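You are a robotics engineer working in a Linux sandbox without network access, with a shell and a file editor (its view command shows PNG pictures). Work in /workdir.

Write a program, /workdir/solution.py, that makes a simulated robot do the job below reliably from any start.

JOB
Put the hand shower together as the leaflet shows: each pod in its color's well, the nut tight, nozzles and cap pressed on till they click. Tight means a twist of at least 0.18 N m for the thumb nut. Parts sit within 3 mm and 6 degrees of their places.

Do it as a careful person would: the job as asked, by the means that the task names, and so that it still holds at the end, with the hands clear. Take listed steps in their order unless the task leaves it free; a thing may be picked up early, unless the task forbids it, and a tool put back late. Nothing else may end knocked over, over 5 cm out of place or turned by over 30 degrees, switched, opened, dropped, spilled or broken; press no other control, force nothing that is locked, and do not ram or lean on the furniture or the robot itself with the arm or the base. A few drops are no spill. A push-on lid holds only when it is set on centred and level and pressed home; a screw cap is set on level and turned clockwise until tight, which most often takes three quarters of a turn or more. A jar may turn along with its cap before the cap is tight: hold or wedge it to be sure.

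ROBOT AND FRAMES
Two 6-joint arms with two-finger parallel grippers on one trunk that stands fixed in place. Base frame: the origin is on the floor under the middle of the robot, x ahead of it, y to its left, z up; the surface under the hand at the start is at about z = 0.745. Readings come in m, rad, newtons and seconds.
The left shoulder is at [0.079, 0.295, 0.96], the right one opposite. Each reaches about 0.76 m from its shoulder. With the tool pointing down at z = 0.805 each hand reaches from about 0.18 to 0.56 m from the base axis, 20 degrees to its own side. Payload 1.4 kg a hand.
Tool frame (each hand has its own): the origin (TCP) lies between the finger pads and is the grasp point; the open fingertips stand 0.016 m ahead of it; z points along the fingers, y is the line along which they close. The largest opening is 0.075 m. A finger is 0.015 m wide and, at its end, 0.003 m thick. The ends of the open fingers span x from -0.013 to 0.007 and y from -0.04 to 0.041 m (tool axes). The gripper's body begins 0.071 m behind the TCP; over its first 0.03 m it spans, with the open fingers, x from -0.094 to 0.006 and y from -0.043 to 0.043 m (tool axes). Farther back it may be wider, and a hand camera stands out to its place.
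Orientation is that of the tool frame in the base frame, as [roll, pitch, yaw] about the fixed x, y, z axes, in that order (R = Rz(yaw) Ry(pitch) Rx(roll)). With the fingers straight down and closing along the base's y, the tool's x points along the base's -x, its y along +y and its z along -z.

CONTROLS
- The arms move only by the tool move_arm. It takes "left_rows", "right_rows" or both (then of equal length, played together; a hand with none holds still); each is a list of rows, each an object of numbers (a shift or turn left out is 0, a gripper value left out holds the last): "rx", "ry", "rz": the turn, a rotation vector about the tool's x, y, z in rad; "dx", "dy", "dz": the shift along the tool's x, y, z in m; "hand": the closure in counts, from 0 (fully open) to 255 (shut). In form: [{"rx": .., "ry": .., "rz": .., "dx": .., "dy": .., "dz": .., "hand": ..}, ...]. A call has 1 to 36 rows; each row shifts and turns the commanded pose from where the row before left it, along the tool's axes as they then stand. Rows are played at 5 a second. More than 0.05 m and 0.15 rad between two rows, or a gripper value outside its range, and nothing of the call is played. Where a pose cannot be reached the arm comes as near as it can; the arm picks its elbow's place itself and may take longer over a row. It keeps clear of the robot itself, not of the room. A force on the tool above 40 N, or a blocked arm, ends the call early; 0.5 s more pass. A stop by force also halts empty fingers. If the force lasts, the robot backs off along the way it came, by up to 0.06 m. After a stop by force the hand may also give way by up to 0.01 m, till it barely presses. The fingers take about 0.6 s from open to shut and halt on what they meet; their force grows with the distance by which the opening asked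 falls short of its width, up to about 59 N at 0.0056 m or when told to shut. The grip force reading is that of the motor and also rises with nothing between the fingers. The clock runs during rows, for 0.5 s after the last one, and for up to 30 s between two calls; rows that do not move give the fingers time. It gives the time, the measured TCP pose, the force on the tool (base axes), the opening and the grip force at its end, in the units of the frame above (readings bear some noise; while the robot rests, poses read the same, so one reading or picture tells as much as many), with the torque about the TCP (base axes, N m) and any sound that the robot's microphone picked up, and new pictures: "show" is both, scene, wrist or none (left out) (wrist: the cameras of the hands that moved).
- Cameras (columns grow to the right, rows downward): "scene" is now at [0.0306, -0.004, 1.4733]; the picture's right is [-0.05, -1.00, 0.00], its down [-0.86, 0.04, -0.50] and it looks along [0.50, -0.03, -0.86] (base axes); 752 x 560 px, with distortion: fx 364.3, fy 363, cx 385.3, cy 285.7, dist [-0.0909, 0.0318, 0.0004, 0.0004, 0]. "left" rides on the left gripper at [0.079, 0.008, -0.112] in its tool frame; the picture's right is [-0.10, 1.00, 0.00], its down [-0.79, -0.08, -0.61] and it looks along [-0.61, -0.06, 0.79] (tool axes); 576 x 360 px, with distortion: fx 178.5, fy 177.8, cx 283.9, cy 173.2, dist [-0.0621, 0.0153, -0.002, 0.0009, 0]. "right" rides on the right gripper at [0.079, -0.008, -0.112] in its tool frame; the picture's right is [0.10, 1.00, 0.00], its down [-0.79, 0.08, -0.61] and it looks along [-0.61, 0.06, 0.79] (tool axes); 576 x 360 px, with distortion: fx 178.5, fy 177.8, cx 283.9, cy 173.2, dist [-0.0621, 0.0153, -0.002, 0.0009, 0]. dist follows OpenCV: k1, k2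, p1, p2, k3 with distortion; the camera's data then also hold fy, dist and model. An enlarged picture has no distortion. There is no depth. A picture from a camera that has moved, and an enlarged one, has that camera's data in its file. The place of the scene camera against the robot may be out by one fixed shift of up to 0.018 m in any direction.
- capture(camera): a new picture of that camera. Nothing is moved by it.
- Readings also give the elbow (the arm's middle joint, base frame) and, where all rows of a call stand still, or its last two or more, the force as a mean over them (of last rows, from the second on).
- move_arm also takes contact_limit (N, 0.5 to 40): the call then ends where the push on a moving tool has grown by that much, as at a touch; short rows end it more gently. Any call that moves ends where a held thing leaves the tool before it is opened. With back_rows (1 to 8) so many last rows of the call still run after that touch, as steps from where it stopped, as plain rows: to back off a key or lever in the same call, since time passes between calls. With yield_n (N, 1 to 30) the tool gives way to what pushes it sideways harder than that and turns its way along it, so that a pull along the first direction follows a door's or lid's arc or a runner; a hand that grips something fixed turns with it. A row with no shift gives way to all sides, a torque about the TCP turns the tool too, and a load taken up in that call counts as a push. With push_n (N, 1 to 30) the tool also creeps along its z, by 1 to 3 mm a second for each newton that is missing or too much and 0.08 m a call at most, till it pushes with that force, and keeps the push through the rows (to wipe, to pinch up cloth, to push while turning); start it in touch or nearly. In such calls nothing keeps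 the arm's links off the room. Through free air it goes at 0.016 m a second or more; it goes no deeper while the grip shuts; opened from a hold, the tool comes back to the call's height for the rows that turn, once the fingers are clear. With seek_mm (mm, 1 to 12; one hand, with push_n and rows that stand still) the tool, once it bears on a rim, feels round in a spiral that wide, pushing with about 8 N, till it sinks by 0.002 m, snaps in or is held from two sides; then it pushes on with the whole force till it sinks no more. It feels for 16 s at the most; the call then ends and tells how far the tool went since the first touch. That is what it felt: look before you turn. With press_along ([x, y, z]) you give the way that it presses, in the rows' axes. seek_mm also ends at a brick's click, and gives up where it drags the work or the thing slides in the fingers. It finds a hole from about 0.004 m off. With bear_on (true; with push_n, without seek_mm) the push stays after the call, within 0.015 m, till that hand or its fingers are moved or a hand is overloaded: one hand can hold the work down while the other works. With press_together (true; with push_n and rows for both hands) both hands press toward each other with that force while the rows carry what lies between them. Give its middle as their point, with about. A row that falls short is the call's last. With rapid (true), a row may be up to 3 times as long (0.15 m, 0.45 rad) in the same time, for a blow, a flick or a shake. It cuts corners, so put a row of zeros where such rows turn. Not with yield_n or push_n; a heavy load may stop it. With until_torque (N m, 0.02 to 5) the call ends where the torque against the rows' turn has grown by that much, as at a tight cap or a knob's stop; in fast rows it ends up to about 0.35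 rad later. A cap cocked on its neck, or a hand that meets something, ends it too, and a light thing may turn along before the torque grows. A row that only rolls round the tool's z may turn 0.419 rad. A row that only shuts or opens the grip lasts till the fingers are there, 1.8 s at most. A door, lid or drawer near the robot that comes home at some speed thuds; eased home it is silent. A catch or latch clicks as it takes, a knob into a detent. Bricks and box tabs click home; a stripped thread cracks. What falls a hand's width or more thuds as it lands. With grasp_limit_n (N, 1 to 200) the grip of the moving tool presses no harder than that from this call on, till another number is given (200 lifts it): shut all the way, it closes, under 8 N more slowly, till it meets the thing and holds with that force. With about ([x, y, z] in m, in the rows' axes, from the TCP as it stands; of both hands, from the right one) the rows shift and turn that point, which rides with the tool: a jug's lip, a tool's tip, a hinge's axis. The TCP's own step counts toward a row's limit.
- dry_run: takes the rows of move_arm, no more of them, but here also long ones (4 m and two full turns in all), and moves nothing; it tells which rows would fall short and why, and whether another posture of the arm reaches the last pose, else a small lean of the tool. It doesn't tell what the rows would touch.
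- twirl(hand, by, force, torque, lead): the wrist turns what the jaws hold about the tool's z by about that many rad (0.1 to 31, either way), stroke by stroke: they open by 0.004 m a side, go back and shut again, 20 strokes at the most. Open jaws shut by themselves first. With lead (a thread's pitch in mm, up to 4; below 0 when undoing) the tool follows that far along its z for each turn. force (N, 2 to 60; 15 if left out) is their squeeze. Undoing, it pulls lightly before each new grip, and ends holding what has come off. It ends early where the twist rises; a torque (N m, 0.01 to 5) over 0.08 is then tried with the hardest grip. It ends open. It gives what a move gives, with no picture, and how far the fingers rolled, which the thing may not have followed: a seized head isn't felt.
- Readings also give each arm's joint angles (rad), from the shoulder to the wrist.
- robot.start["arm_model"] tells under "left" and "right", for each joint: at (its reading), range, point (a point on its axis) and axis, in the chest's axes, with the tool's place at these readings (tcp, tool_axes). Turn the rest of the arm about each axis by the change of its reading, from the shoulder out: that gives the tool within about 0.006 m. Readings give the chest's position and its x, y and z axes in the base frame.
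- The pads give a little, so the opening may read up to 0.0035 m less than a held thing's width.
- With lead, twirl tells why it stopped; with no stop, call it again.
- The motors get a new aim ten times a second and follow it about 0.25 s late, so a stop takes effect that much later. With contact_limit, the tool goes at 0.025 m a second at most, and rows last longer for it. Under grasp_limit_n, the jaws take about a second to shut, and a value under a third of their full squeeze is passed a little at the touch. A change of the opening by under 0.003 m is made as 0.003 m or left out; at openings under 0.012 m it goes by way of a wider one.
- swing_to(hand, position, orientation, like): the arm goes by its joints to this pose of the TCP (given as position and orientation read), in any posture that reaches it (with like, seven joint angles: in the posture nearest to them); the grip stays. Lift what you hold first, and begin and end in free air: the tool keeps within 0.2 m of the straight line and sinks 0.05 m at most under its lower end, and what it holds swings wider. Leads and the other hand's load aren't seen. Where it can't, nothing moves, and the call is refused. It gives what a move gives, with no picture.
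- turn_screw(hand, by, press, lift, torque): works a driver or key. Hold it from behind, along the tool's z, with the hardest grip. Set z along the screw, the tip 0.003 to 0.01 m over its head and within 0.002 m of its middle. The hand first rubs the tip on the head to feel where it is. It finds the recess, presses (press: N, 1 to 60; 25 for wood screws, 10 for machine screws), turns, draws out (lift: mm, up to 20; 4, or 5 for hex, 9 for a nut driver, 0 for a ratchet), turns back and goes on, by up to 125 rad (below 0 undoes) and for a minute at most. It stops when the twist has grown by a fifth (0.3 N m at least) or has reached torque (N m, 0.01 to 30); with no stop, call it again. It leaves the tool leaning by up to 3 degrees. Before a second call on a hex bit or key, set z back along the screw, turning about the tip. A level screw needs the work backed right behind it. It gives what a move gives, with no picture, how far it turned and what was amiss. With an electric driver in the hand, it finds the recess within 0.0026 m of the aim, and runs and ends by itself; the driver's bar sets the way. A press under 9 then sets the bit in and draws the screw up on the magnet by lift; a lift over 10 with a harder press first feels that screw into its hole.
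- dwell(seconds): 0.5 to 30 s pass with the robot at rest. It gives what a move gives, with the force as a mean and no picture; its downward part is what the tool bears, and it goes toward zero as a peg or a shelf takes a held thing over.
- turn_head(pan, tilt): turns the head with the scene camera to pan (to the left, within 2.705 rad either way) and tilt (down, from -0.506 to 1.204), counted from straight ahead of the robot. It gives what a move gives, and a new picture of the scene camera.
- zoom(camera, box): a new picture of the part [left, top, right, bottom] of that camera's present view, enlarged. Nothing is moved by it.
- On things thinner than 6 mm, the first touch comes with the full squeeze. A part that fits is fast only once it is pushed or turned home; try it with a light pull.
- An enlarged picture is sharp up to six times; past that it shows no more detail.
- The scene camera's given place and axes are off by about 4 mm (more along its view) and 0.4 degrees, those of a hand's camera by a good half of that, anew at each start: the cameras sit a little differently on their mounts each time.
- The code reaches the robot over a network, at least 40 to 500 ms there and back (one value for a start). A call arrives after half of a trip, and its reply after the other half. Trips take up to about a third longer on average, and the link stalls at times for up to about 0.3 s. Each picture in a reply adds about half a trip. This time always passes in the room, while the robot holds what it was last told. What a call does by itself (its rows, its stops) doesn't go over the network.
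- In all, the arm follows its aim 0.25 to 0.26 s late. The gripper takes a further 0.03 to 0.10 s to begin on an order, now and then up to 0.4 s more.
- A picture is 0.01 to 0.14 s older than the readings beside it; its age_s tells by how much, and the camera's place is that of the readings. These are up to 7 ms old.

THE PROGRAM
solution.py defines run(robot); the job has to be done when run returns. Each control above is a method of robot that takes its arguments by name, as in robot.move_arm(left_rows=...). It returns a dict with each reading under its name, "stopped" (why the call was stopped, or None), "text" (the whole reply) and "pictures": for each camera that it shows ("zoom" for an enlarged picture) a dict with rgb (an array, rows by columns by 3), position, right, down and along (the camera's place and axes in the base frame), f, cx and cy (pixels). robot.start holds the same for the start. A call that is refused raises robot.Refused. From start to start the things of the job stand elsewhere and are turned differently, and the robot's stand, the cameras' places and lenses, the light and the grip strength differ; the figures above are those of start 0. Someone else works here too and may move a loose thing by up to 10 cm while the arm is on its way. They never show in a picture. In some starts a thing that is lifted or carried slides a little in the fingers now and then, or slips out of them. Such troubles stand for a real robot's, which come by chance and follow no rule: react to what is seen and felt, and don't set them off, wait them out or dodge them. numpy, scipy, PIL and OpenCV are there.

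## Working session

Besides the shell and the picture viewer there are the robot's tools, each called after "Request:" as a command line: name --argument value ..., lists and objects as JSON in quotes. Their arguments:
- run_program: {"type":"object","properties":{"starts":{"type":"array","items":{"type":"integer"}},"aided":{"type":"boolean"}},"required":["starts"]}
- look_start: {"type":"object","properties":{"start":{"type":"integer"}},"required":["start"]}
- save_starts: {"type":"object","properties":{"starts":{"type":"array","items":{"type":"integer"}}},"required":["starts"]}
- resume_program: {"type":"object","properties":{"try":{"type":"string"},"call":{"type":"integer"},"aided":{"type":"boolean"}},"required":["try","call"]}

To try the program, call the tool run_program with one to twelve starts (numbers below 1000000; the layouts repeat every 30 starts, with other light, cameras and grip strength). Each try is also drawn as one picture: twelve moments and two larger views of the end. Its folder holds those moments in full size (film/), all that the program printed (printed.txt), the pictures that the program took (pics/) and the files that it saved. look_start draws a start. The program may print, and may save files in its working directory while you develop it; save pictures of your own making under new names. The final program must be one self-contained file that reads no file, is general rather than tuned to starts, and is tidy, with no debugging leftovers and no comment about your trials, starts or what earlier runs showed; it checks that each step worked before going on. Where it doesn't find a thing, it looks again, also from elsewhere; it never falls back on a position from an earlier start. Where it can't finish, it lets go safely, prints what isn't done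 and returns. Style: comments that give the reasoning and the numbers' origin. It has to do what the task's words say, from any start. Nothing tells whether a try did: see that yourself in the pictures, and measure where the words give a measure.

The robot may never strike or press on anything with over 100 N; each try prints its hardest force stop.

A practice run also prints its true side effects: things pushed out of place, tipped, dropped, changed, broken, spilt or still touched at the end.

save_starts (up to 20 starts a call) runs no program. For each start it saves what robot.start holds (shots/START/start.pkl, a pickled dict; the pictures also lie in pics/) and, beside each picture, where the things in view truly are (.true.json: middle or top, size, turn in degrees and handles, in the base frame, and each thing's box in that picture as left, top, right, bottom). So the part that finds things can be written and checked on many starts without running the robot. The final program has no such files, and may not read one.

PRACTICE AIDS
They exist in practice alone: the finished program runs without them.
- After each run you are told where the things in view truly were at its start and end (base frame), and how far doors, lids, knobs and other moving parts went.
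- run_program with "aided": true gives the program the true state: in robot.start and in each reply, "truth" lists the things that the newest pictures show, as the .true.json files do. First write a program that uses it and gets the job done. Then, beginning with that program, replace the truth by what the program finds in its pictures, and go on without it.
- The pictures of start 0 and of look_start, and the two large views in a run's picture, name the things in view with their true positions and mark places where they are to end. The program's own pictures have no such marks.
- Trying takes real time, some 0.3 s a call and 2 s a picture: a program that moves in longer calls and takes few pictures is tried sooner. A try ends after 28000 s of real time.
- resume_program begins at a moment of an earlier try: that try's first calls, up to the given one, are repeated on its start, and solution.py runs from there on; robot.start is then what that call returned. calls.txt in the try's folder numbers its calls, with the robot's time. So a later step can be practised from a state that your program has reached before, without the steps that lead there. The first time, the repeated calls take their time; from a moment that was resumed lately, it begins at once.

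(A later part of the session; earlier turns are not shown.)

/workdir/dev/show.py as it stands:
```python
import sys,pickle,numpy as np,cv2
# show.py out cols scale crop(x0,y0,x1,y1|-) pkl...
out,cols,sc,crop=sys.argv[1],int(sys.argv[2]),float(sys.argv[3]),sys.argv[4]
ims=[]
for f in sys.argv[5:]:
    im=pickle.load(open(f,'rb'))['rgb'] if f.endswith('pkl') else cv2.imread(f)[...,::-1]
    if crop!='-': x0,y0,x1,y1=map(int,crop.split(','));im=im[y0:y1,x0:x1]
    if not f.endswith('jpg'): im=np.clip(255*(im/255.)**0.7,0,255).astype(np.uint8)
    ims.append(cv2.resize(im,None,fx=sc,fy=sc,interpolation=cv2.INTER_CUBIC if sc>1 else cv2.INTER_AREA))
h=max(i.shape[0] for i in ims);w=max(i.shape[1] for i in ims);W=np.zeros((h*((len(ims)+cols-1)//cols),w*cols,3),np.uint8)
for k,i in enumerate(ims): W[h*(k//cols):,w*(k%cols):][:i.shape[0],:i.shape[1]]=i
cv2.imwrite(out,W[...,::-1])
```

```bash
cd /workdir && awk '$1>=484 && $1<=553' runs/027_start141/log.txt | grep -vE "measure body" | cut -c1-175; ./py dev/show.py v/b.png 3 1.1 - runs/027_start141/fit/{503,511,527,552}.pkl runs/027_start139/fit/{525,549}.pkl 2>&1 | tail -3
```

```text
484   976    shut tcp[304.7 274.7  24.2] F[-0.1 -0.1 -0.3] Mz 0.01 w 19.5
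485   978    move to [304.7 274.7  69.2] tcp[308.0 274.0  72.8] foot[306.9 274.0  48.5] lean 0.6 F[ 1.5 -0.4 -0.1] Mz 0.00 w 19.7
486   978    feel q0.52 dx [-0.2  0.0 -1.0 -0.0 -0.8  0.0] grip [ 0.9  0.0 23.3]
487   983   travel left to [290.0  10.5 121.0] tcp[288.2   9.5 119.3] foot[287.1  10.3  96.0] lean 0.5 F[-0.5  2.0 -1.1] Mz 0.04 w 19.7
488   983   feel q0.58 dx [ 0.2  0.3 -0.1 -0.0  0.7  0.0] grip [ 1.3  0.3 23.1]
489   983   clicks_home left nozzle
490   988    move to [295.1  12.9  83.1] tcp[295.7  11.8  83.4] foot[295.1  12.9  60.3] lean 0.3 F[-0.6  1.1  0.7] Mz -0.01 w 20.3
491   988     feel q0.71 dx [ 0.0 -0.3  0.1  0.0 -0.1 -0.0] grip [ 1.2  0.1 23.3]
491   988    gauge [-2.7  1.7] h 60.2 tcp[296.6  12.8  83.5] foot[295.7  13.7  60.2] lean 0.3 F[-0.6  1.1  0.7] Mz -0.01 w 20.3
492   993    inch [-0.9 -0.3] tcp[294.6  13.0  84.5] foot[293.6  14.0  61.2] lean 0.1 F[0.0 0.7 0.6] Mz 0.02 w 20.5
493   993     feel q0.72 dx [-0.0 -0.0  0.1  0.0 -0.0  0.0] grip [ 1.2  0.0 23.3]
493   993    gauge [-1.0  0.7] h 60.8 tcp[294.8  13.3  84.1] foot[293.9  14.3  60.8] lean 0.1 F[0.0 0.7 0.6] Mz 0.02 w 20.5
494   998    inch [ 0.9 -1.5] tcp[294.4  13.1  84.7] foot[293.5  14.0  61.4] lean 0.1 F[-0.4  0.7 -0.3] Mz 0.01 w 20.5
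495   998     feel q0.72 dx [ 0.0  0.0 -0.0  0.0 -0.0  0.0] grip [ 1.2  0.0 23.3]
495   998    gauge [-1.1  0.9] h 61.0 tcp[294.6  13.1  84.3] foot[293.6  14.0  61.0] lean 0.1 F[-0.4  0.7 -0.3] Mz 0.01 w 20.5
496  1002    inch [ 0.9 -1.4] tcp[294.9  12.9  84.9] foot[294.0  13.9  61.6] lean 0.1 F[ 0.0 -0.5 -0.6] Mz 0.04 w 20.5
497  1002     feel q0.73 dx [-0.0 -0.0  0.1  0.0  0.0  0.0] grip [ 1.2  0.0 23.4]
497  1002    gauge [-1.4  1.1] h 61.1 tcp[294.8  12.8  84.5] foot[293.9  13.8  61.1] lean 0.1 F[ 0.0 -0.5 -0.6] Mz 0.04 w 20.5
498  1007    inch [ 0.6 -1.2] tcp[294.8  12.7  85.1] foot[293.9  13.7  61.7] lean 0.1 F[ 1.5 -1.1 -0.1] Mz -0.02 w 20.5
499  1007     feel q0.73 dx [-0.0  0.0  0.0  0.0 -0.0  0.0] grip [ 1.1  0.0 23.4]
499  1007    gauge [-1.5  1.1] h 61.3 tcp[295.0  12.8  84.7] foot[294.1  13.7  61.3] lean 0.1 F[ 1.5 -1.1 -0.1] Mz -0.02 w 20.5
500  1012    inch [ 0.5 -1.3] tcp[294.5  12.8  85.3] foot[293.7  13.8  62.0] lean 0.1 F[-1.6  1.5 -0.7] Mz 0.03 w 20.5
501  1012     feel q0.73 dx [ 0.0 -0.0 -0.0  0.0  0.0  0.0] grip [ 1.2  0.0 23.4]
501  1012    gauge [-1.4  1.3] h 61.5 tcp[294.8  12.8  84.9] foot[293.8  13.8  61.5] lean 0.2 F[-1.6  1.5 -0.7] Mz 0.03 w 20.5
502  1016    dip 0.01254 [ 1.2  0.0 23.4] tcp[293.3  13.7  76.7] foot[292.1  15.1  53.4] lean 1.2 F[-1.4  1.9  3.3] Mz 0.00 w 20.5
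503  1016     feel q0.73 dx [ 0.0  0.0 -0.1  0.0 -0.1  0.0] grip [ 1.2  0.0 23.2]
503  1016    gauge [-0.2 -0.0] h 53.5 tcp[293.6  13.9  76.6] foot[292.4  15.2  53.5] lean 1.2 F[-1.4  1.9  3.3] Mz 0.00 w 20.5
504  1019    press 8 tcp[293.8  13.5  75.7] foot[292.7  14.8  52.5] lean 1.0 F[-1.0  1.1  8.1] Mz -0.02 w 20.5
505  1019     feel q0.73 dx [-0.0  0.0 -0.0  0.0 -0.1  0.0] grip [ 1.1  0.0 23.2]
505  1019    gauge [-0.2  0.1] h 52.5 tcp[294.1  13.4  75.7] foot[292.9  14.6  52.5] lean 0.9 F[-1.0  1.1  8.1] Mz -0.02 w 20.5
506  1022    press 14 tcp[294.2  13.8  73.0] foot[293.0  15.2  49.9] lean 1.1 F[-0.7  0.6 14.8] Mz 0.02 w 20.5
507  1022     feel q0.71 dx [-0.1 -0.0  0.1  0.0 -0.1  0.0] grip [ 1.1 -0.0 23.3]
507  1022    gauge [-0.2  0.1] h 50.1 tcp[294.4  13.6  73.3] foot[293.2  14.8  50.1] lean 1.0 F[-0.7  0.6 14.8] Mz 0.02 w 20.5
508  1026    press 19 tcp[293.7  13.4  73.2] foot[292.6  14.8  49.9] lean 1.0 F[-1.1  0.8 19.9] Mz 0.00 w 20.5
509  1026     feel q0.70 dx [ 0.1 -0.0 -0.1  0.0 -0.3  0.0] grip [ 1.1 -0.0 23.2]
509  1026    gauge [-0.1  0.1] h 47.9 tcp[294.2  13.5  71.0] foot[293.0  14.7  47.9] lean 0.6 F[-1.1  0.8 19.9] Mz 0.00 w 20.5
510  1029    press 23 tcp[293.8  13.7  71.0] foot[292.7  14.9  47.9] lean 0.6 F[-0.8  0.9 25.3] Mz 0.03 w 20.5
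511  1029     feel q0.69 dx [ 0.0  0.0 -0.1  0.0 -0.3  0.0] grip [ 1.0 -0.0 23.1]
511  1029    gauge [-0.1  0.1] h 47.8 tcp[294.2  13.5  70.8] foot[293.1  14.7  47.8] lean 0.4 F[-0.8  0.9 25.3] Mz 0.03 w 20.5
512  1033   move to [294.2  13.5  89.0] tcp[295.0  13.4  80.2] foot[293.7  14.7  57.1] lean 0.8 F[ 1.9 -1.0 -3.8] Mz -0.01 w 20.5
513  1033   clicks_home left nozzle
514  1038    move to [298.0  12.2  83.1] tcp[298.5  13.0  77.8] foot[297.5  14.3  54.8] lean 0.5 F[-1.0  1.1 -4.1] Mz -0.01 w 20.5
515  1038     feel q0.68 dx [ 0.0 -0.0  0.0 -0.0 -0.0 -0.0] grip [ 1.0 -0.0 23.1]
516  1038    gauge [-0.7  0.5] h 54.7 tcp[298.5  13.2  77.8] foot[297.5  14.5  54.7] lean 0.4 F[-1.0  1.1 -4.1] Mz -0.01 w 20.5
517  1043    dip 0.0057 [ 1.0 -0.0 23.1] tcp[293.8  13.0  69.3] foot[292.2  14.5  46.3] lean 1.5 F[-2.9  1.8 -1.7] Mz -0.01 w 20.5
518  1043     feel q0.73 dx [-0.1  0.0  0.1 -0.0 -0.3 -0.0] grip [ 0.8 -0.0 23.2]
519  1043    gauge [-0.4  0.2] h 48.7 tcp[294.0  12.9  71.8] foot[292.3  14.3  48.7] lean 2.0 F[-2.9  1.8 -1.7] Mz -0.01 w 20.5
520  1048    press 8 tcp[292.9  11.2  67.9] foot[291.0  12.5  44.8] lean 2.1 F[-1.4  1.4  7.9] Mz 0.01 w 20.5
521  1048     feel q0.69 dx [-0.0 -0.0  0.1 -0.0 -0.0 -0.0] grip [ 0.8 -0.0 23.3]
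521  1048    gauge [0.0 0.0] h 49.9 tcp[293.4  12.3  73.1] foot[291.4  13.3  49.9] lean 2.6 F[-1.4  1.4  7.9] Mz 0.01 w 20.5
522  1052    press 14 tcp[292.5  11.9  71.6] foot[290.5  12.9  48.4] lean 2.6 F[-0.9  0.1 15.7] Mz 0.02 w 20.5
523  1052     feel q0.65 dx [ 0.0  0.0 -0.0 -0.0  0.1 -0.0] grip [ 0.9  0.0 23.3]
523  1052    gauge [-0.0  0.0] h 49.1 tcp[293.0  12.1  72.2] foot[290.7  13.1  49.1] lean 3.3 F[-0.9  0.1 15.7] Mz 0.02 w 20.5
524  1056    press 19 tcp[292.7  12.0  72.0] foot[290.5  13.0  48.8] lean 3.1 F[-0.5  0.4 21.4] Mz 0.02 w 20.5
525  1056     feel q0.64 dx [ 0.1 -0.0 -0.1 -0.0 -0.0 -0.0] grip [ 0.9  0.0 23.2]
525  1056    gauge [-0.0 -0.0] h 49.6 tcp[292.9  12.0  72.6] foot[290.5  12.9  49.6] lean 3.4 F[-0.5  0.4 21.4] Mz 0.02 w 20.5
526  1059    press 23 tcp[292.5  11.7  72.5] foot[290.1  12.7  49.4] lean 3.3 F[-1.4  0.8 25.8] Mz 0.02 w 20.5
527  1059     feel q0.61 dx [ 0.0 -0.0 -0.0 -0.0 -0.2 -0.0] grip [ 0.9  0.0 23.1]
527  1059    gauge [0.1 0.1] h 48.8 tcp[292.7  11.6  71.9] foot[290.3  12.5  48.8] lean 3.4 F[-1.4  0.8 25.8] Mz 0.02 w 20.5
528  1062   move to [292.7  11.6  89.0] tcp[294.0  11.9  81.8] foot[291.6  13.1  58.8] lean 3.4 F[-1.3  0.0 -3.2] Mz 0.02 w 20.5
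529  1062   clicks_home left nozzle
530  1067    move to [295.3  10.8  83.1] tcp[293.3  10.4  73.7] foot[291.8  11.6  50.6] lean 0.9 F[-0.1  0.3 -4.3] Mz 0.03 w 20.5
531  1067     feel q0.65 dx [-0.0 -0.0 -0.0 -0.0 -0.5 -0.0] grip [ 0.7 -0.0 23.1]
531  1067    gauge [0.0 0.5] h 49.1 tcp[293.6  10.8  72.2] foot[292.3  11.9  49.1] lean 0.5 F[-0.1  0.3 -4.3] Mz 0.03 w 20.5
532  1071     TEXT move_arm ['heard: pop'] ['stopped', 'text', 'heard', 'pictures']
532  1071    move to [296.6   9.7  87.1] tcp[298.3   9.8  88.2] foot[297.3  11.0  65.1] lean 0.6 F[-0.2  0.3 -0.7] Mz -0.01 w 20.5
533  1071     feel q0.68 dx [-0.0  0.0  0.0 -0.0 -0.0 -0.0] grip [ 0.7  0.0 23.2]
534  1071    gauge [-7.6  1.2] h 70.8 tcp[298.3   9.5  94.0] foot[297.3  10.7  70.8] lean 0.4 F[-0.2  0.3 -0.7] Mz -0.01 w 20.5
535  1076    move to [292.5   9.2  87.1] tcp[293.2   8.5  87.0] foot[292.1   9.5  63.9] lean 0.2 F[-0.3  0.6 -1.1] Mz 0.00 w 20.5
536  1076     feel q0.68 dx [ 0.0  0.0  0.1 -0.0  0.0 -0.0] grip [ 0.7  0.0 23.2]
537  1076    gauge [-2.9  1.5] h 64.0 tcp[293.5   8.5  87.1] foot[292.3   9.6  64.0] lean 0.4 F[-0.3  0.6 -1.1] Mz 0.00 w 20.5
538  1083    inch [-0.1 -1.5] tcp[292.0   8.2  87.8] foot[290.7   9.2  64.6] lean 0.5 F[0.2 0.5 0.2] Mz -0.02 w 20.5
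539  1083     feel q0.68 dx [ 0.0  0.0 -0.1 -0.0  0.1 -0.0] grip [ 0.8  0.0 23.1]
540  1083    gauge [-1.6  1.3] h 64.7 tcp[292.2   8.2  87.7] foot[290.7   9.3  64.7] lean 0.8 F[0.2 0.5 0.2] Mz -0.02 w 20.5
541  1089    inch [ 1.3 -1.9] tcp[292.8   7.2  88.0] foot[291.5   8.2  64.9] lean 0.7 F[-1.2  1.1 -0.6] Mz 0.02 w 20.5
542  1089     feel q0.70 dx [-0.0 -0.0  0.1 -0.0 -0.1 -0.0] grip [ 0.7  0.1 23.2]
543  1089    gauge [-3.2  2.5] h 64.9 tcp[293.0   7.1  88.0] foot[291.6   8.0  64.9] lean 0.8 F[-1.2  1.1 -0.6] Mz 0.02 w 20.5
544  1094    dip 0.0159 [ 0.7  0.1 23.2] tcp[289.8  10.8  74.4] foot[287.8  12.4  51.3] lean 2.4 F[-1.8  1.6  2.2] Mz 0.01 w 20.5
545  1094     feel q0.66 dx [-0.0 -0.0 -0.0 -0.0 -0.0 -0.0] grip [ 0.7  0.0 23.2]
545  1094    gauge [ 0.8 -1.9] h 52.5 tcp[289.8  10.9  75.6] foot[287.7  12.4  52.5] lean 2.6 F[-1.8  1.6  2.2] Mz 0.01 w 20.5
546  1102    stir [ 0.8 -1.9] [ 0.7  0.0 23.2] 0.006 tcp[289.7   9.3  76.3] foot[287.7  10.6  53.2] lean 2.4 F[ 0.3 -1.0  3.3] Mz 0.00 w 20.5
547  1103    press 8 tcp[290.3   8.8  75.0] foot[288.4  10.1  51.9] lean 2.2 F[-0.1  0.5  8.1] Mz 0.00 w 20.5
548  1103     feel q0.68 dx [-0.1  0.0 -0.1 -0.0 -0.6 -0.0] grip [ 0.5  0.1 23.0]
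548  1103    gauge [ 0.4 -0.2] h 52.0 tcp[290.3   8.9  74.9] foot[288.4  10.0  52.0] lean 1.8 F[-0.1  0.5  8.1] Mz 0.00 w 20.5
549  1106    press 14 tcp[290.0   8.8  72.3] foot[288.2  10.0  49.3] lean 1.7 F[-0.3 -0.3 14.5] Mz 0.03 w 20.5
550  1106     feel q0.66 dx [-0.0 -0.0  0.0 -0.0 -0.2 -0.0] grip [ 0.4  0.0 23.0]
550  1106    gauge [ 0.4 -0.2] h 50.5 tcp[290.4   9.1  73.5] foot[288.4  10.2  50.5] lean 2.0 F[-0.3 -0.3 14.5] Mz 0.03 w 20.5
551  1110     TEXT move_arm ['heard: snap'] ['stopped', 'text', 'heard', 'pictures']
551  1110    press 19 tcp[289.9   8.8  71.5] foot[288.0  10.0  48.6] lean 1.9 F[-1.3  1.3 20.5] Mz 0.03 w 20.5
552  1110     feel q0.62 dx [ 0.1 -0.0 -0.1 -0.0 -0.1 -0.0] grip [ 0.5  0.0 22.9]
552  1110    gauge [ 0.3 -0.2] h 48.9 tcp[290.3   8.8  71.7] foot[288.2   9.9  48.9] lean 2.2 F[-1.3  1.3 20.5] Mz 0.03 w 20.5
```

View /workdir/v/b.png

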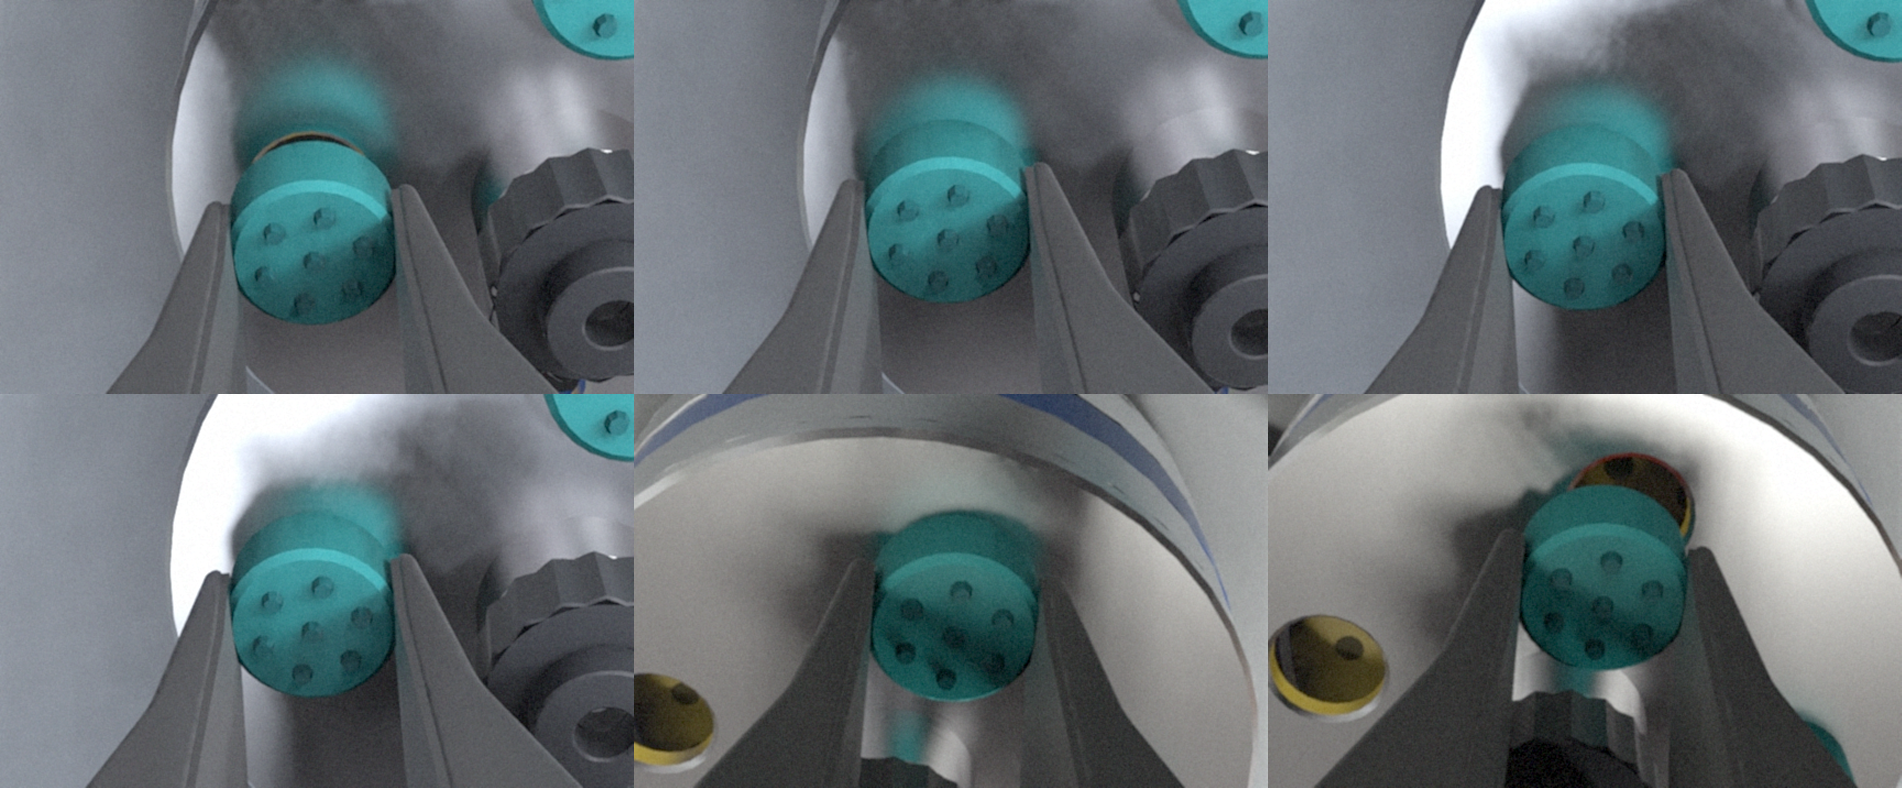

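```bash
cd /workdir && f(){ awk -v a=$2 -v b=$3 '$1>=a && $1<=b' runs/027_start$1/log.txt | grep -vE "move to" | cut -c1-165; echo; }; f 145 492 513; f 146 388 407; grep -n "clicks_home" runs/027_start135/log.txt | head -3
```

```text
492   931     feel q0.52 dx [-0.1  0.1  0.1 -0.0 -0.1 -0.0] grip [-0.6 -0.0 28.0]
492   931     measure body q0.49 dx [ 0.1  0.0  0.5 -0.2 -0.1 -1.1  0.1 -0.2 -0.1] at [367.0  26.4] 267.2 err [ 8.1  7.8 -5.3  2.3  1.3 -0.1]
492   931    gauge [-0.5  4.2] h 63.0 tcp[402.3  20.9  91.0] foot[402.5  20.4  63.0] lean 0.4 F[-0.1  0.0 -0.3] Mz 0.03 w 19.7
493   935    inch [1.9 2.2] tcp[401.6  22.1  92.0] foot[402.1  21.9  64.0] lean 0.4 F[-1.7  2.4  0.1] Mz -0.01 w 19.7
494   935     feel q0.51 dx [-0.0  0.1  0.1 -0.0 -0.2 -0.0] grip [-0.7  0.1 28.1]
494   935     measure body q0.49 dx [-0.4 -0.5 -0.1  0.4  0.4 -0.2  0.0 -0.0 -0.0] at [366.6  25.9] 267.1 err [ 8.5  8.2 -5.4  2.3  1.2 -0.1]
494   935    gauge [-1.4  2.0] h 63.9 tcp[402.5  22.3  92.0] foot[402.9  22.1  63.9] lean 0.4 F[-1.7  2.4  0.1] Mz -0.01 w 19.7
495   940    inch [ 1.2 -0.2] tcp[402.1  22.2  92.6] foot[402.7  22.1  64.6] lean 0.5 F[ 0.7 -0.8 -1.0] Mz 0.02 w 19.7
496   940     feel q0.51 dx [ 0.0  0.0 -0.0 -0.0 -0.0 -0.0] grip [-0.6  0.1 28.1]
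496   940     measure body q0.50 dx [ 0.0 -0.1 -0.0 -0.0  0.1 -0.0  0.0 -0.0  0.0] at [366.6  25.8] 267.0 err [ 8.5  8.3 -5.5  2.3  1.2 -0.1]
496   940    gauge [-1.5  1.5] h 64.7 tcp[402.6  22.5  92.8] foot[403.1  22.4  64.7] lean 0.5 F[ 0.7 -0.8 -1.0] Mz 0.02 w 19.7
497   944    inch [ 1.3 -0.8] tcp[401.9  22.1  94.1] foot[402.4  22.0  66.0] lean 0.5 F[-0.5  1.9 -1.1] Mz 0.02 w 19.7
498   944     feel q0.51 dx [ 0.0 -0.0 -0.0 -0.0  0.1  0.0] grip [-0.6  0.1 28.0]
498   944     measure body q0.50 dx [-0.2 -0.1 -0.0  0.1  0.0  0.0  0.0 -0.0 -0.0] at [366.4  25.7] 267.0 err [ 8.6  8.3 -5.5  2.3  1.2 -0.1]
498   944    gauge [-1.6  1.6] h 66.4 tcp[402.6  22.2  94.4] foot[403.0  22.2  66.4] lean 0.4 F[-0.5  1.9 -1.1] Mz 0.02 w 19.7
500   947     feel q0.65 dx [ 0.5 -0.1 -0.8 -0.0  0.1  0.0] grip [-0.1 -0.0 27.3]
500   947     measure body q0.50 dx [ 1.0  1.0  0.3 -0.3 -0.3  0.4 -0.0 -0.0 -0.0] at [367.4  26.8] 267.3 err [ 8.3  8.0 -5.1  2.3  1.2 -0.1]
500   947    gauge [1.5 2.5] h 60.7 tcp[401.2  22.5  88.0] foot[400.9  22.5  60.7] lean 0.4 F[ 0.6  0.0 -0.4] Mz -0.05 w 20.4
501   952    inch [3.3 1.0] tcp[401.4  22.8  89.8] foot[401.4  23.0  62.5] lean 0.6 F[-1.7  0.5 -0.7] Mz -0.01 w 20.6
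502   952     feel q0.68 dx [ 0.2  0.0 -0.4 -0.0  0.2 -0.0] grip [ 0.2  0.0 26.8]
502   952     measure body q0.48 dx [-0.8 -0.9 -0.2  0.2  0.3 -0.1 -0.0 -0.0  0.0] at [366.6  25.9] 267.1 err [ 8.5  8.2 -5.2  2.3  1.1 -0.1]
502   952    gauge [-0.4  0.9] h 63.1 tcp[402.2  22.6  90.0] foot[402.0  23.1  63.1] lean 0.7 F[-1.7  0.5 -0.7] Mz -0.01 w 20.6
503   955    dip 0.01414 [ 0.2  0.0 26.8] tcp[398.7  25.0  78.9] foot[397.9  25.9  52.1] lean 2.0 F[-3.3  2.9  1.8] Mz -0.03 w 20.6
504   955     feel q0.70 dx [ 0.2  0.0 -0.3 -0.0 -0.1 -0.0] grip [ 0.3  0.0 26.5]
504   955     measure body q0.51 dx [-0.6  0.6  0.4  0.2 -0.2  0.4 -0.1 -0.0 -0.0] at [366.0  26.5] 267.4 err [ 8.7  8.1 -4.8  2.3  1.1 -0.1]
504   955    gauge [ 2.3 -0.9] h 53.0 tcp[399.6  24.8  79.5] foot[398.7  25.8  53.0] lean 2.0 F[-3.3  2.9  1.8] Mz -0.03 w 20.6
505   961    stir [ 2.3 -0.9] [ 0.3  0.0 26.5] 0.006 tcp[400.0  24.5  78.9] foot[399.1  25.5  52.4] lean 1.9 F[-1.9  1.4  2.6] Mz 0.03 w 20.6
506   963    press 8 tcp[399.1  23.7  77.7] foot[398.2  24.7  51.2] lean 1.9 F[-2.1  2.3  8.8] Mz -0.03 w 20.6
507   963     feel q0.69 dx [ 0.1  0.0 -0.1  0.0  0.1 -0.0] grip [ 0.4  0.0 26.4]
507   963     measure body q0.53 dx [ 0.1 -1.3 -0.9 -0.0  0.3  2.7  0.1 -0.5  0.0] at [366.1  25.2] 266.5 err [ 8.6  8.4 -2.1  2.4  0.6 -0.1]
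507   963    gauge [ 2.7 -1.8] h 54.2 tcp[399.5  23.9  80.5] foot[398.4  24.9  54.2] lean 2.2 F[-2.1  2.3  8.8] Mz -0.03 w 20.6
508   966    press 14 tcp[398.8  23.3  79.0] foot[397.7  24.3  52.7] lean 2.2 F[-1.3  1.4 14.8] Mz -0.02 w 20.6
509   966     feel q0.68 dx [ 0.0  0.0 -0.1  0.0  0.4 -0.0] grip [ 0.5  0.1 26.3]
509   966     measure body q0.56 dx [-0.2 -0.3 -0.2  0.0  0.1  1.2  0.7  0.0 -0.0] at [365.9  24.9] 266.3 err [ 8.7  8.5 -1.0  3.1  0.7 -0.1]
509   966    gauge [ 3.0 -2.3] h 54.2 tcp[399.3  23.7  80.4] foot[397.8  25.0  54.2] lean 3.3 F[-1.3  1.4 14.8] Mz -0.02 w 20.6
510   970    press 19 tcp[398.8  23.0  79.1] foot[397.3  24.3  52.8] lean 3.5 F[-0.6  0.9 20.5] Mz -0.03 w 20.6
511   970     feel q0.68 dx [-0.0  0.0  0.0 -0.0  0.7 -0.0] grip [ 0.7  0.1 26.3]
511   970     measure body q0.57 dx [-0.2 -0.2 -0.1  0.0  0.0  1.2  0.1  0.0 -0.0] at [365.7  24.7] 266.2 err [ 8.7  8.5  0.3  3.1  0.7 -0.1]
511   970    gauge [ 3.1 -2.4] h 54.1 tcp[399.2  23.2  80.4] foot[397.5  24.8  54.1] lean 4.4 F[-0.6  0.9 20.5] Mz -0.03 w 20.6
512   972    press 23 tcp[398.6  22.7  79.2] foot[397.0  24.3  53.0] lean 4.3 F[ 0.9 -0.3 24.3] Mz -0.02 w 20.6
513   972     feel q0.67 dx [-0.0 -0.0 -0.1  0.0  0.9 -0.0] grip [ 0.9  0.1 26.2]
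513   972     measure body q0.57 dx [-0.0 -0.3 -0.1  0.0  0.1  0.9  0.1 -0.0 -0.0] at [365.6  24.4] 266.2 err [ 8.7  8.6  1.1  3.2  0.7 -0.1]
513   972    gauge [ 3.2 -2.3] h 54.1 tcp[399.3  22.7  80.2] foot[397.4  24.4  54.1] lean 5.3 F[ 0.9 -0.3 24.3] Mz -0.02 w 20.6

388   862     feel q0.65 dx [ 0.1  0.0 -0.3  0.0  0.1 -0.0] grip [-1.6 -0.0 26.8]
388   862     measure body q0.68 dx [-0.4 -0.4 -0.2  0.3  0.3 -0.3  0.1  0.0  0.0] at [354.6  14.4] 274.8 err [ 0.9  1.8 -5.9  1.5  1.3 -0.3]
388   862    gauge [-0.3  0.1] h 62.2 tcp[352.9  50.1  89.0] foot[352.6  49.2  62.2] lean 0.8 F[ 0.0  0.4 -0.7] Mz -0.02 w 20.5
389   867    inch [ 2.0 -2.2] tcp[353.4  48.0  88.8] foot[353.2  47.1  62.0] lean 0.6 F[0.4 0.1 0.4] Mz -0.01 w 20.5
390   867     feel q0.63 dx [ 0.1 -0.0 -0.1  0.0  0.1  0.0] grip [-1.5 -0.0 26.6]
390   867     measure body q0.67 dx [-0.0 -0.7 -0.1  0.0  0.3  0.2  0.1 -0.0  0.0] at [354.5  13.7] 274.7 err [ 0.9  2.1 -5.6  1.6  1.3 -0.3]
390   867    gauge [-0.2  0.6] h 62.5 tcp[352.8  48.9  89.1] foot[352.6  48.0  62.5] lean 0.7 F[0.4 0.1 0.4] Mz -0.01 w 20.5
391   872    inch [ 2.2 -1.8] tcp[353.4  49.1  89.3] foot[353.2  48.4  62.7] lean 1.0 F[-0.7 -0.3 -0.6] Mz 0.02 w 20.5
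392   872     feel q0.67 dx [ 0.0 -0.0 -0.1  0.0 -0.0  0.0] grip [-1.5 -0.0 26.6]
392   872     measure body q0.69 dx [-0.5  0.1  0.0  0.2 -0.1 -0.1  0.0  0.0  0.0] at [354.0  13.9] 274.8 err [ 1.1  2.0 -5.7  1.6  1.3 -0.3]
392   872    gauge [-0.8 -0.4] h 63.1 tcp[352.9  49.8  89.7] foot[352.6  49.1  63.1] lean 1.0 F[-0.7 -0.3 -0.6] Mz 0.02 w 20.5
393   877    inch [ 1.8 -2.9] tcp[353.3  48.8  89.4] foot[353.0  48.2  62.8] lean 1.0 F[-0.6  0.8 -0.3] Mz 0.00 w 20.5
394   877     feel q0.63 dx [-0.0  0.0  0.1  0.0  0.0  0.0] grip [-1.5 -0.0 26.7]
394   877     measure body q0.67 dx [ 0.1 -0.1  0.1 -0.0  0.0  0.1  0.0  0.0 -0.0] at [354.1  13.8] 274.8 err [ 1.1  2.0 -5.6  1.6  1.3 -0.3]
394   877    gauge [-0.4 -0.1] h 63.2 tcp[352.5  49.5  90.0] foot[352.2  48.8  63.2] lean 1.0 F[-0.6  0.8 -0.3] Mz 0.00 w 20.5
395   882    inch [ 2.2 -2.7] tcp[353.7  48.2  89.7] foot[353.4  47.5  63.0] lean 0.8 F[ 0.1  0.1 -1.7] Mz 0.02 w 20.5
396   882     feel q0.65 dx [ 0.0  0.0 -0.1  0.0  0.0 -0.0] grip [-1.5 -0.0 26.6]
396   882     measure body q0.67 dx [ 0.1 -0.1 -0.1 -0.0  0.0 -0.0  0.0  0.0  0.0] at [354.2  13.7] 274.8 err [ 1.1  2.1 -5.7  1.7  1.3 -0.3]
396   882    gauge [-0.9  0.5] h 63.5 tcp[353.1  48.9  90.2] foot[352.9  48.1  63.5] lean 0.9 F[ 0.1  0.1 -1.7] Mz 0.02 w 20.5
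397   886    dip 0.0145 [-1.5 -0.0 26.6] tcp[351.3  50.7  79.1] foot[350.5  50.5  52.4] lean 2.5 F[-0.9  0.9  3.6] Mz 0.03 w 20.5
398   886     feel q0.67 dx [-0.0 -0.1  0.0  0.0 -0.1  0.0] grip [-1.5 -0.1 26.7]
398   886     measure body q0.69 dx [-0.0 -0.0  0.1  0.0  0.0  0.8 -0.1 -0.1 -0.0] at [354.1  13.6] 274.8 err [ 1.1  2.1 -4.8  1.6  1.3 -0.3]
398   886    gauge [ 2.1 -2.5] h 53.6 tcp[350.6  51.4  80.3] foot[349.8  51.1  53.6] lean 2.4 F[-0.9  0.9  3.6] Mz 0.03 w 20.5
399   893    stir [ 2.1 -2.5] [-1.5 -0.1 26.7] 0.006 tcp[351.7  50.6  79.8] foot[350.9  50.3  53.1] lean 2.4 F[-3.3  2.2  2.2] Mz 0.05 w 20.5
400   895    press 8 tcp[351.2  50.2  78.7] foot[350.3  49.9  52.0] lean 2.4 F[ 0.5 -0.2  8.2] Mz 0.02 w 20.5
401   895     feel q0.69 dx [-0.0 -0.0 -0.0  0.0  0.2  0.0] grip [-1.5 -0.1 26.7]
401   895     measure body q0.68 dx [-0.4 -0.6  0.1  0.1  0.1  1.0 -0.0  0.2 -0.0] at [353.8  13.1] 275.0 err [ 1.2  2.2 -3.8  1.6  1.4 -0.3]
401   895    gauge [ 1.7 -2.7] h 53.4 tcp[350.6  50.9  80.1] foot[349.8  50.7  53.4] lean 2.6 F[ 0.5 -0.2  8.2] Mz 0.02 w 20.5
402   898    press 14 tcp[350.7  49.9  78.8] foot[349.8  49.7  52.1] lean 2.7 F[ 0.6 -1.2 15.4] Mz -0.02 w 20.5
403   898     feel q0.66 dx [-0.0  0.0 -0.0  0.0  0.4 -0.0] grip [-1.4 -0.1 26.7]
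403   898     measure body q0.69 dx [-0.2 -0.2 -0.1  0.0  0.0  0.9 -0.0  0.2  0.0] at [353.6  12.9] 274.9 err [ 1.2  2.2 -2.9  1.5  1.6 -0.3]
403   898    gauge [ 1.8 -2.7] h 53.4 tcp[350.3  50.6  80.1] foot[349.5  50.5  53.4] lean 3.0 F[ 0.6 -1.2 15.4] Mz -0.02 w 20.5
404   902    press 19 tcp[350.1  50.0  78.7] foot[349.3  49.9  52.0] lean 3.0 F[-0.2  0.1 20.8] Mz 0.04 w 20.5
405   902     feel q0.68 dx [-0.0  0.0 -0.0  0.0  0.6 -0.0] grip [-1.2 -0.1 26.6]
405   902     measure body q0.68 dx [-0.4 -0.1  0.1  0.1  0.0  0.7 -0.0  0.1  0.0] at [353.1  12.8] 274.9 err [ 1.3  2.3 -2.2  1.5  1.7 -0.2]
405   902    gauge [ 1.8 -2.7] h 53.2 tcp[349.9  50.3  79.9] foot[349.0  50.4  53.2] lean 3.5 F[-0.2  0.1 20.8] Mz 0.04 w 20.5
406   905    press 23 tcp[348.6  49.6  77.8] foot[347.7  49.8  51.2] lean 3.8 F[ 0.7 -1.1 24.3] Mz 0.01 w 20.5
407   905     feel q0.66 dx [-0.1 -0.0 -0.1  0.0  0.9 -0.0] grip [-1.0 -0.1 26.6]
407   905     measure body q0.66 dx [-1.6  0.2  0.0  0.3 -0.0  1.6 -0.2  0.0  0.1] at [351.5  12.9] 274.9 err [ 1.6  2.2 -0.6  1.3  1.7 -0.2]
407   905    gauge [ 1.7 -2.6] h 53.1 tcp[348.3  50.1  79.7] foot[347.5  50.5  53.1] lean 4.5 F[ 0.7 -1.1 24.3] Mz 0.01 w 20.5

503:441   850   clicks_home left nozzle
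545:463   892   !! clicks_home Trouble('the nozzle has shifted in the fingers')
575:493   947   clicks_home left nozzle
```

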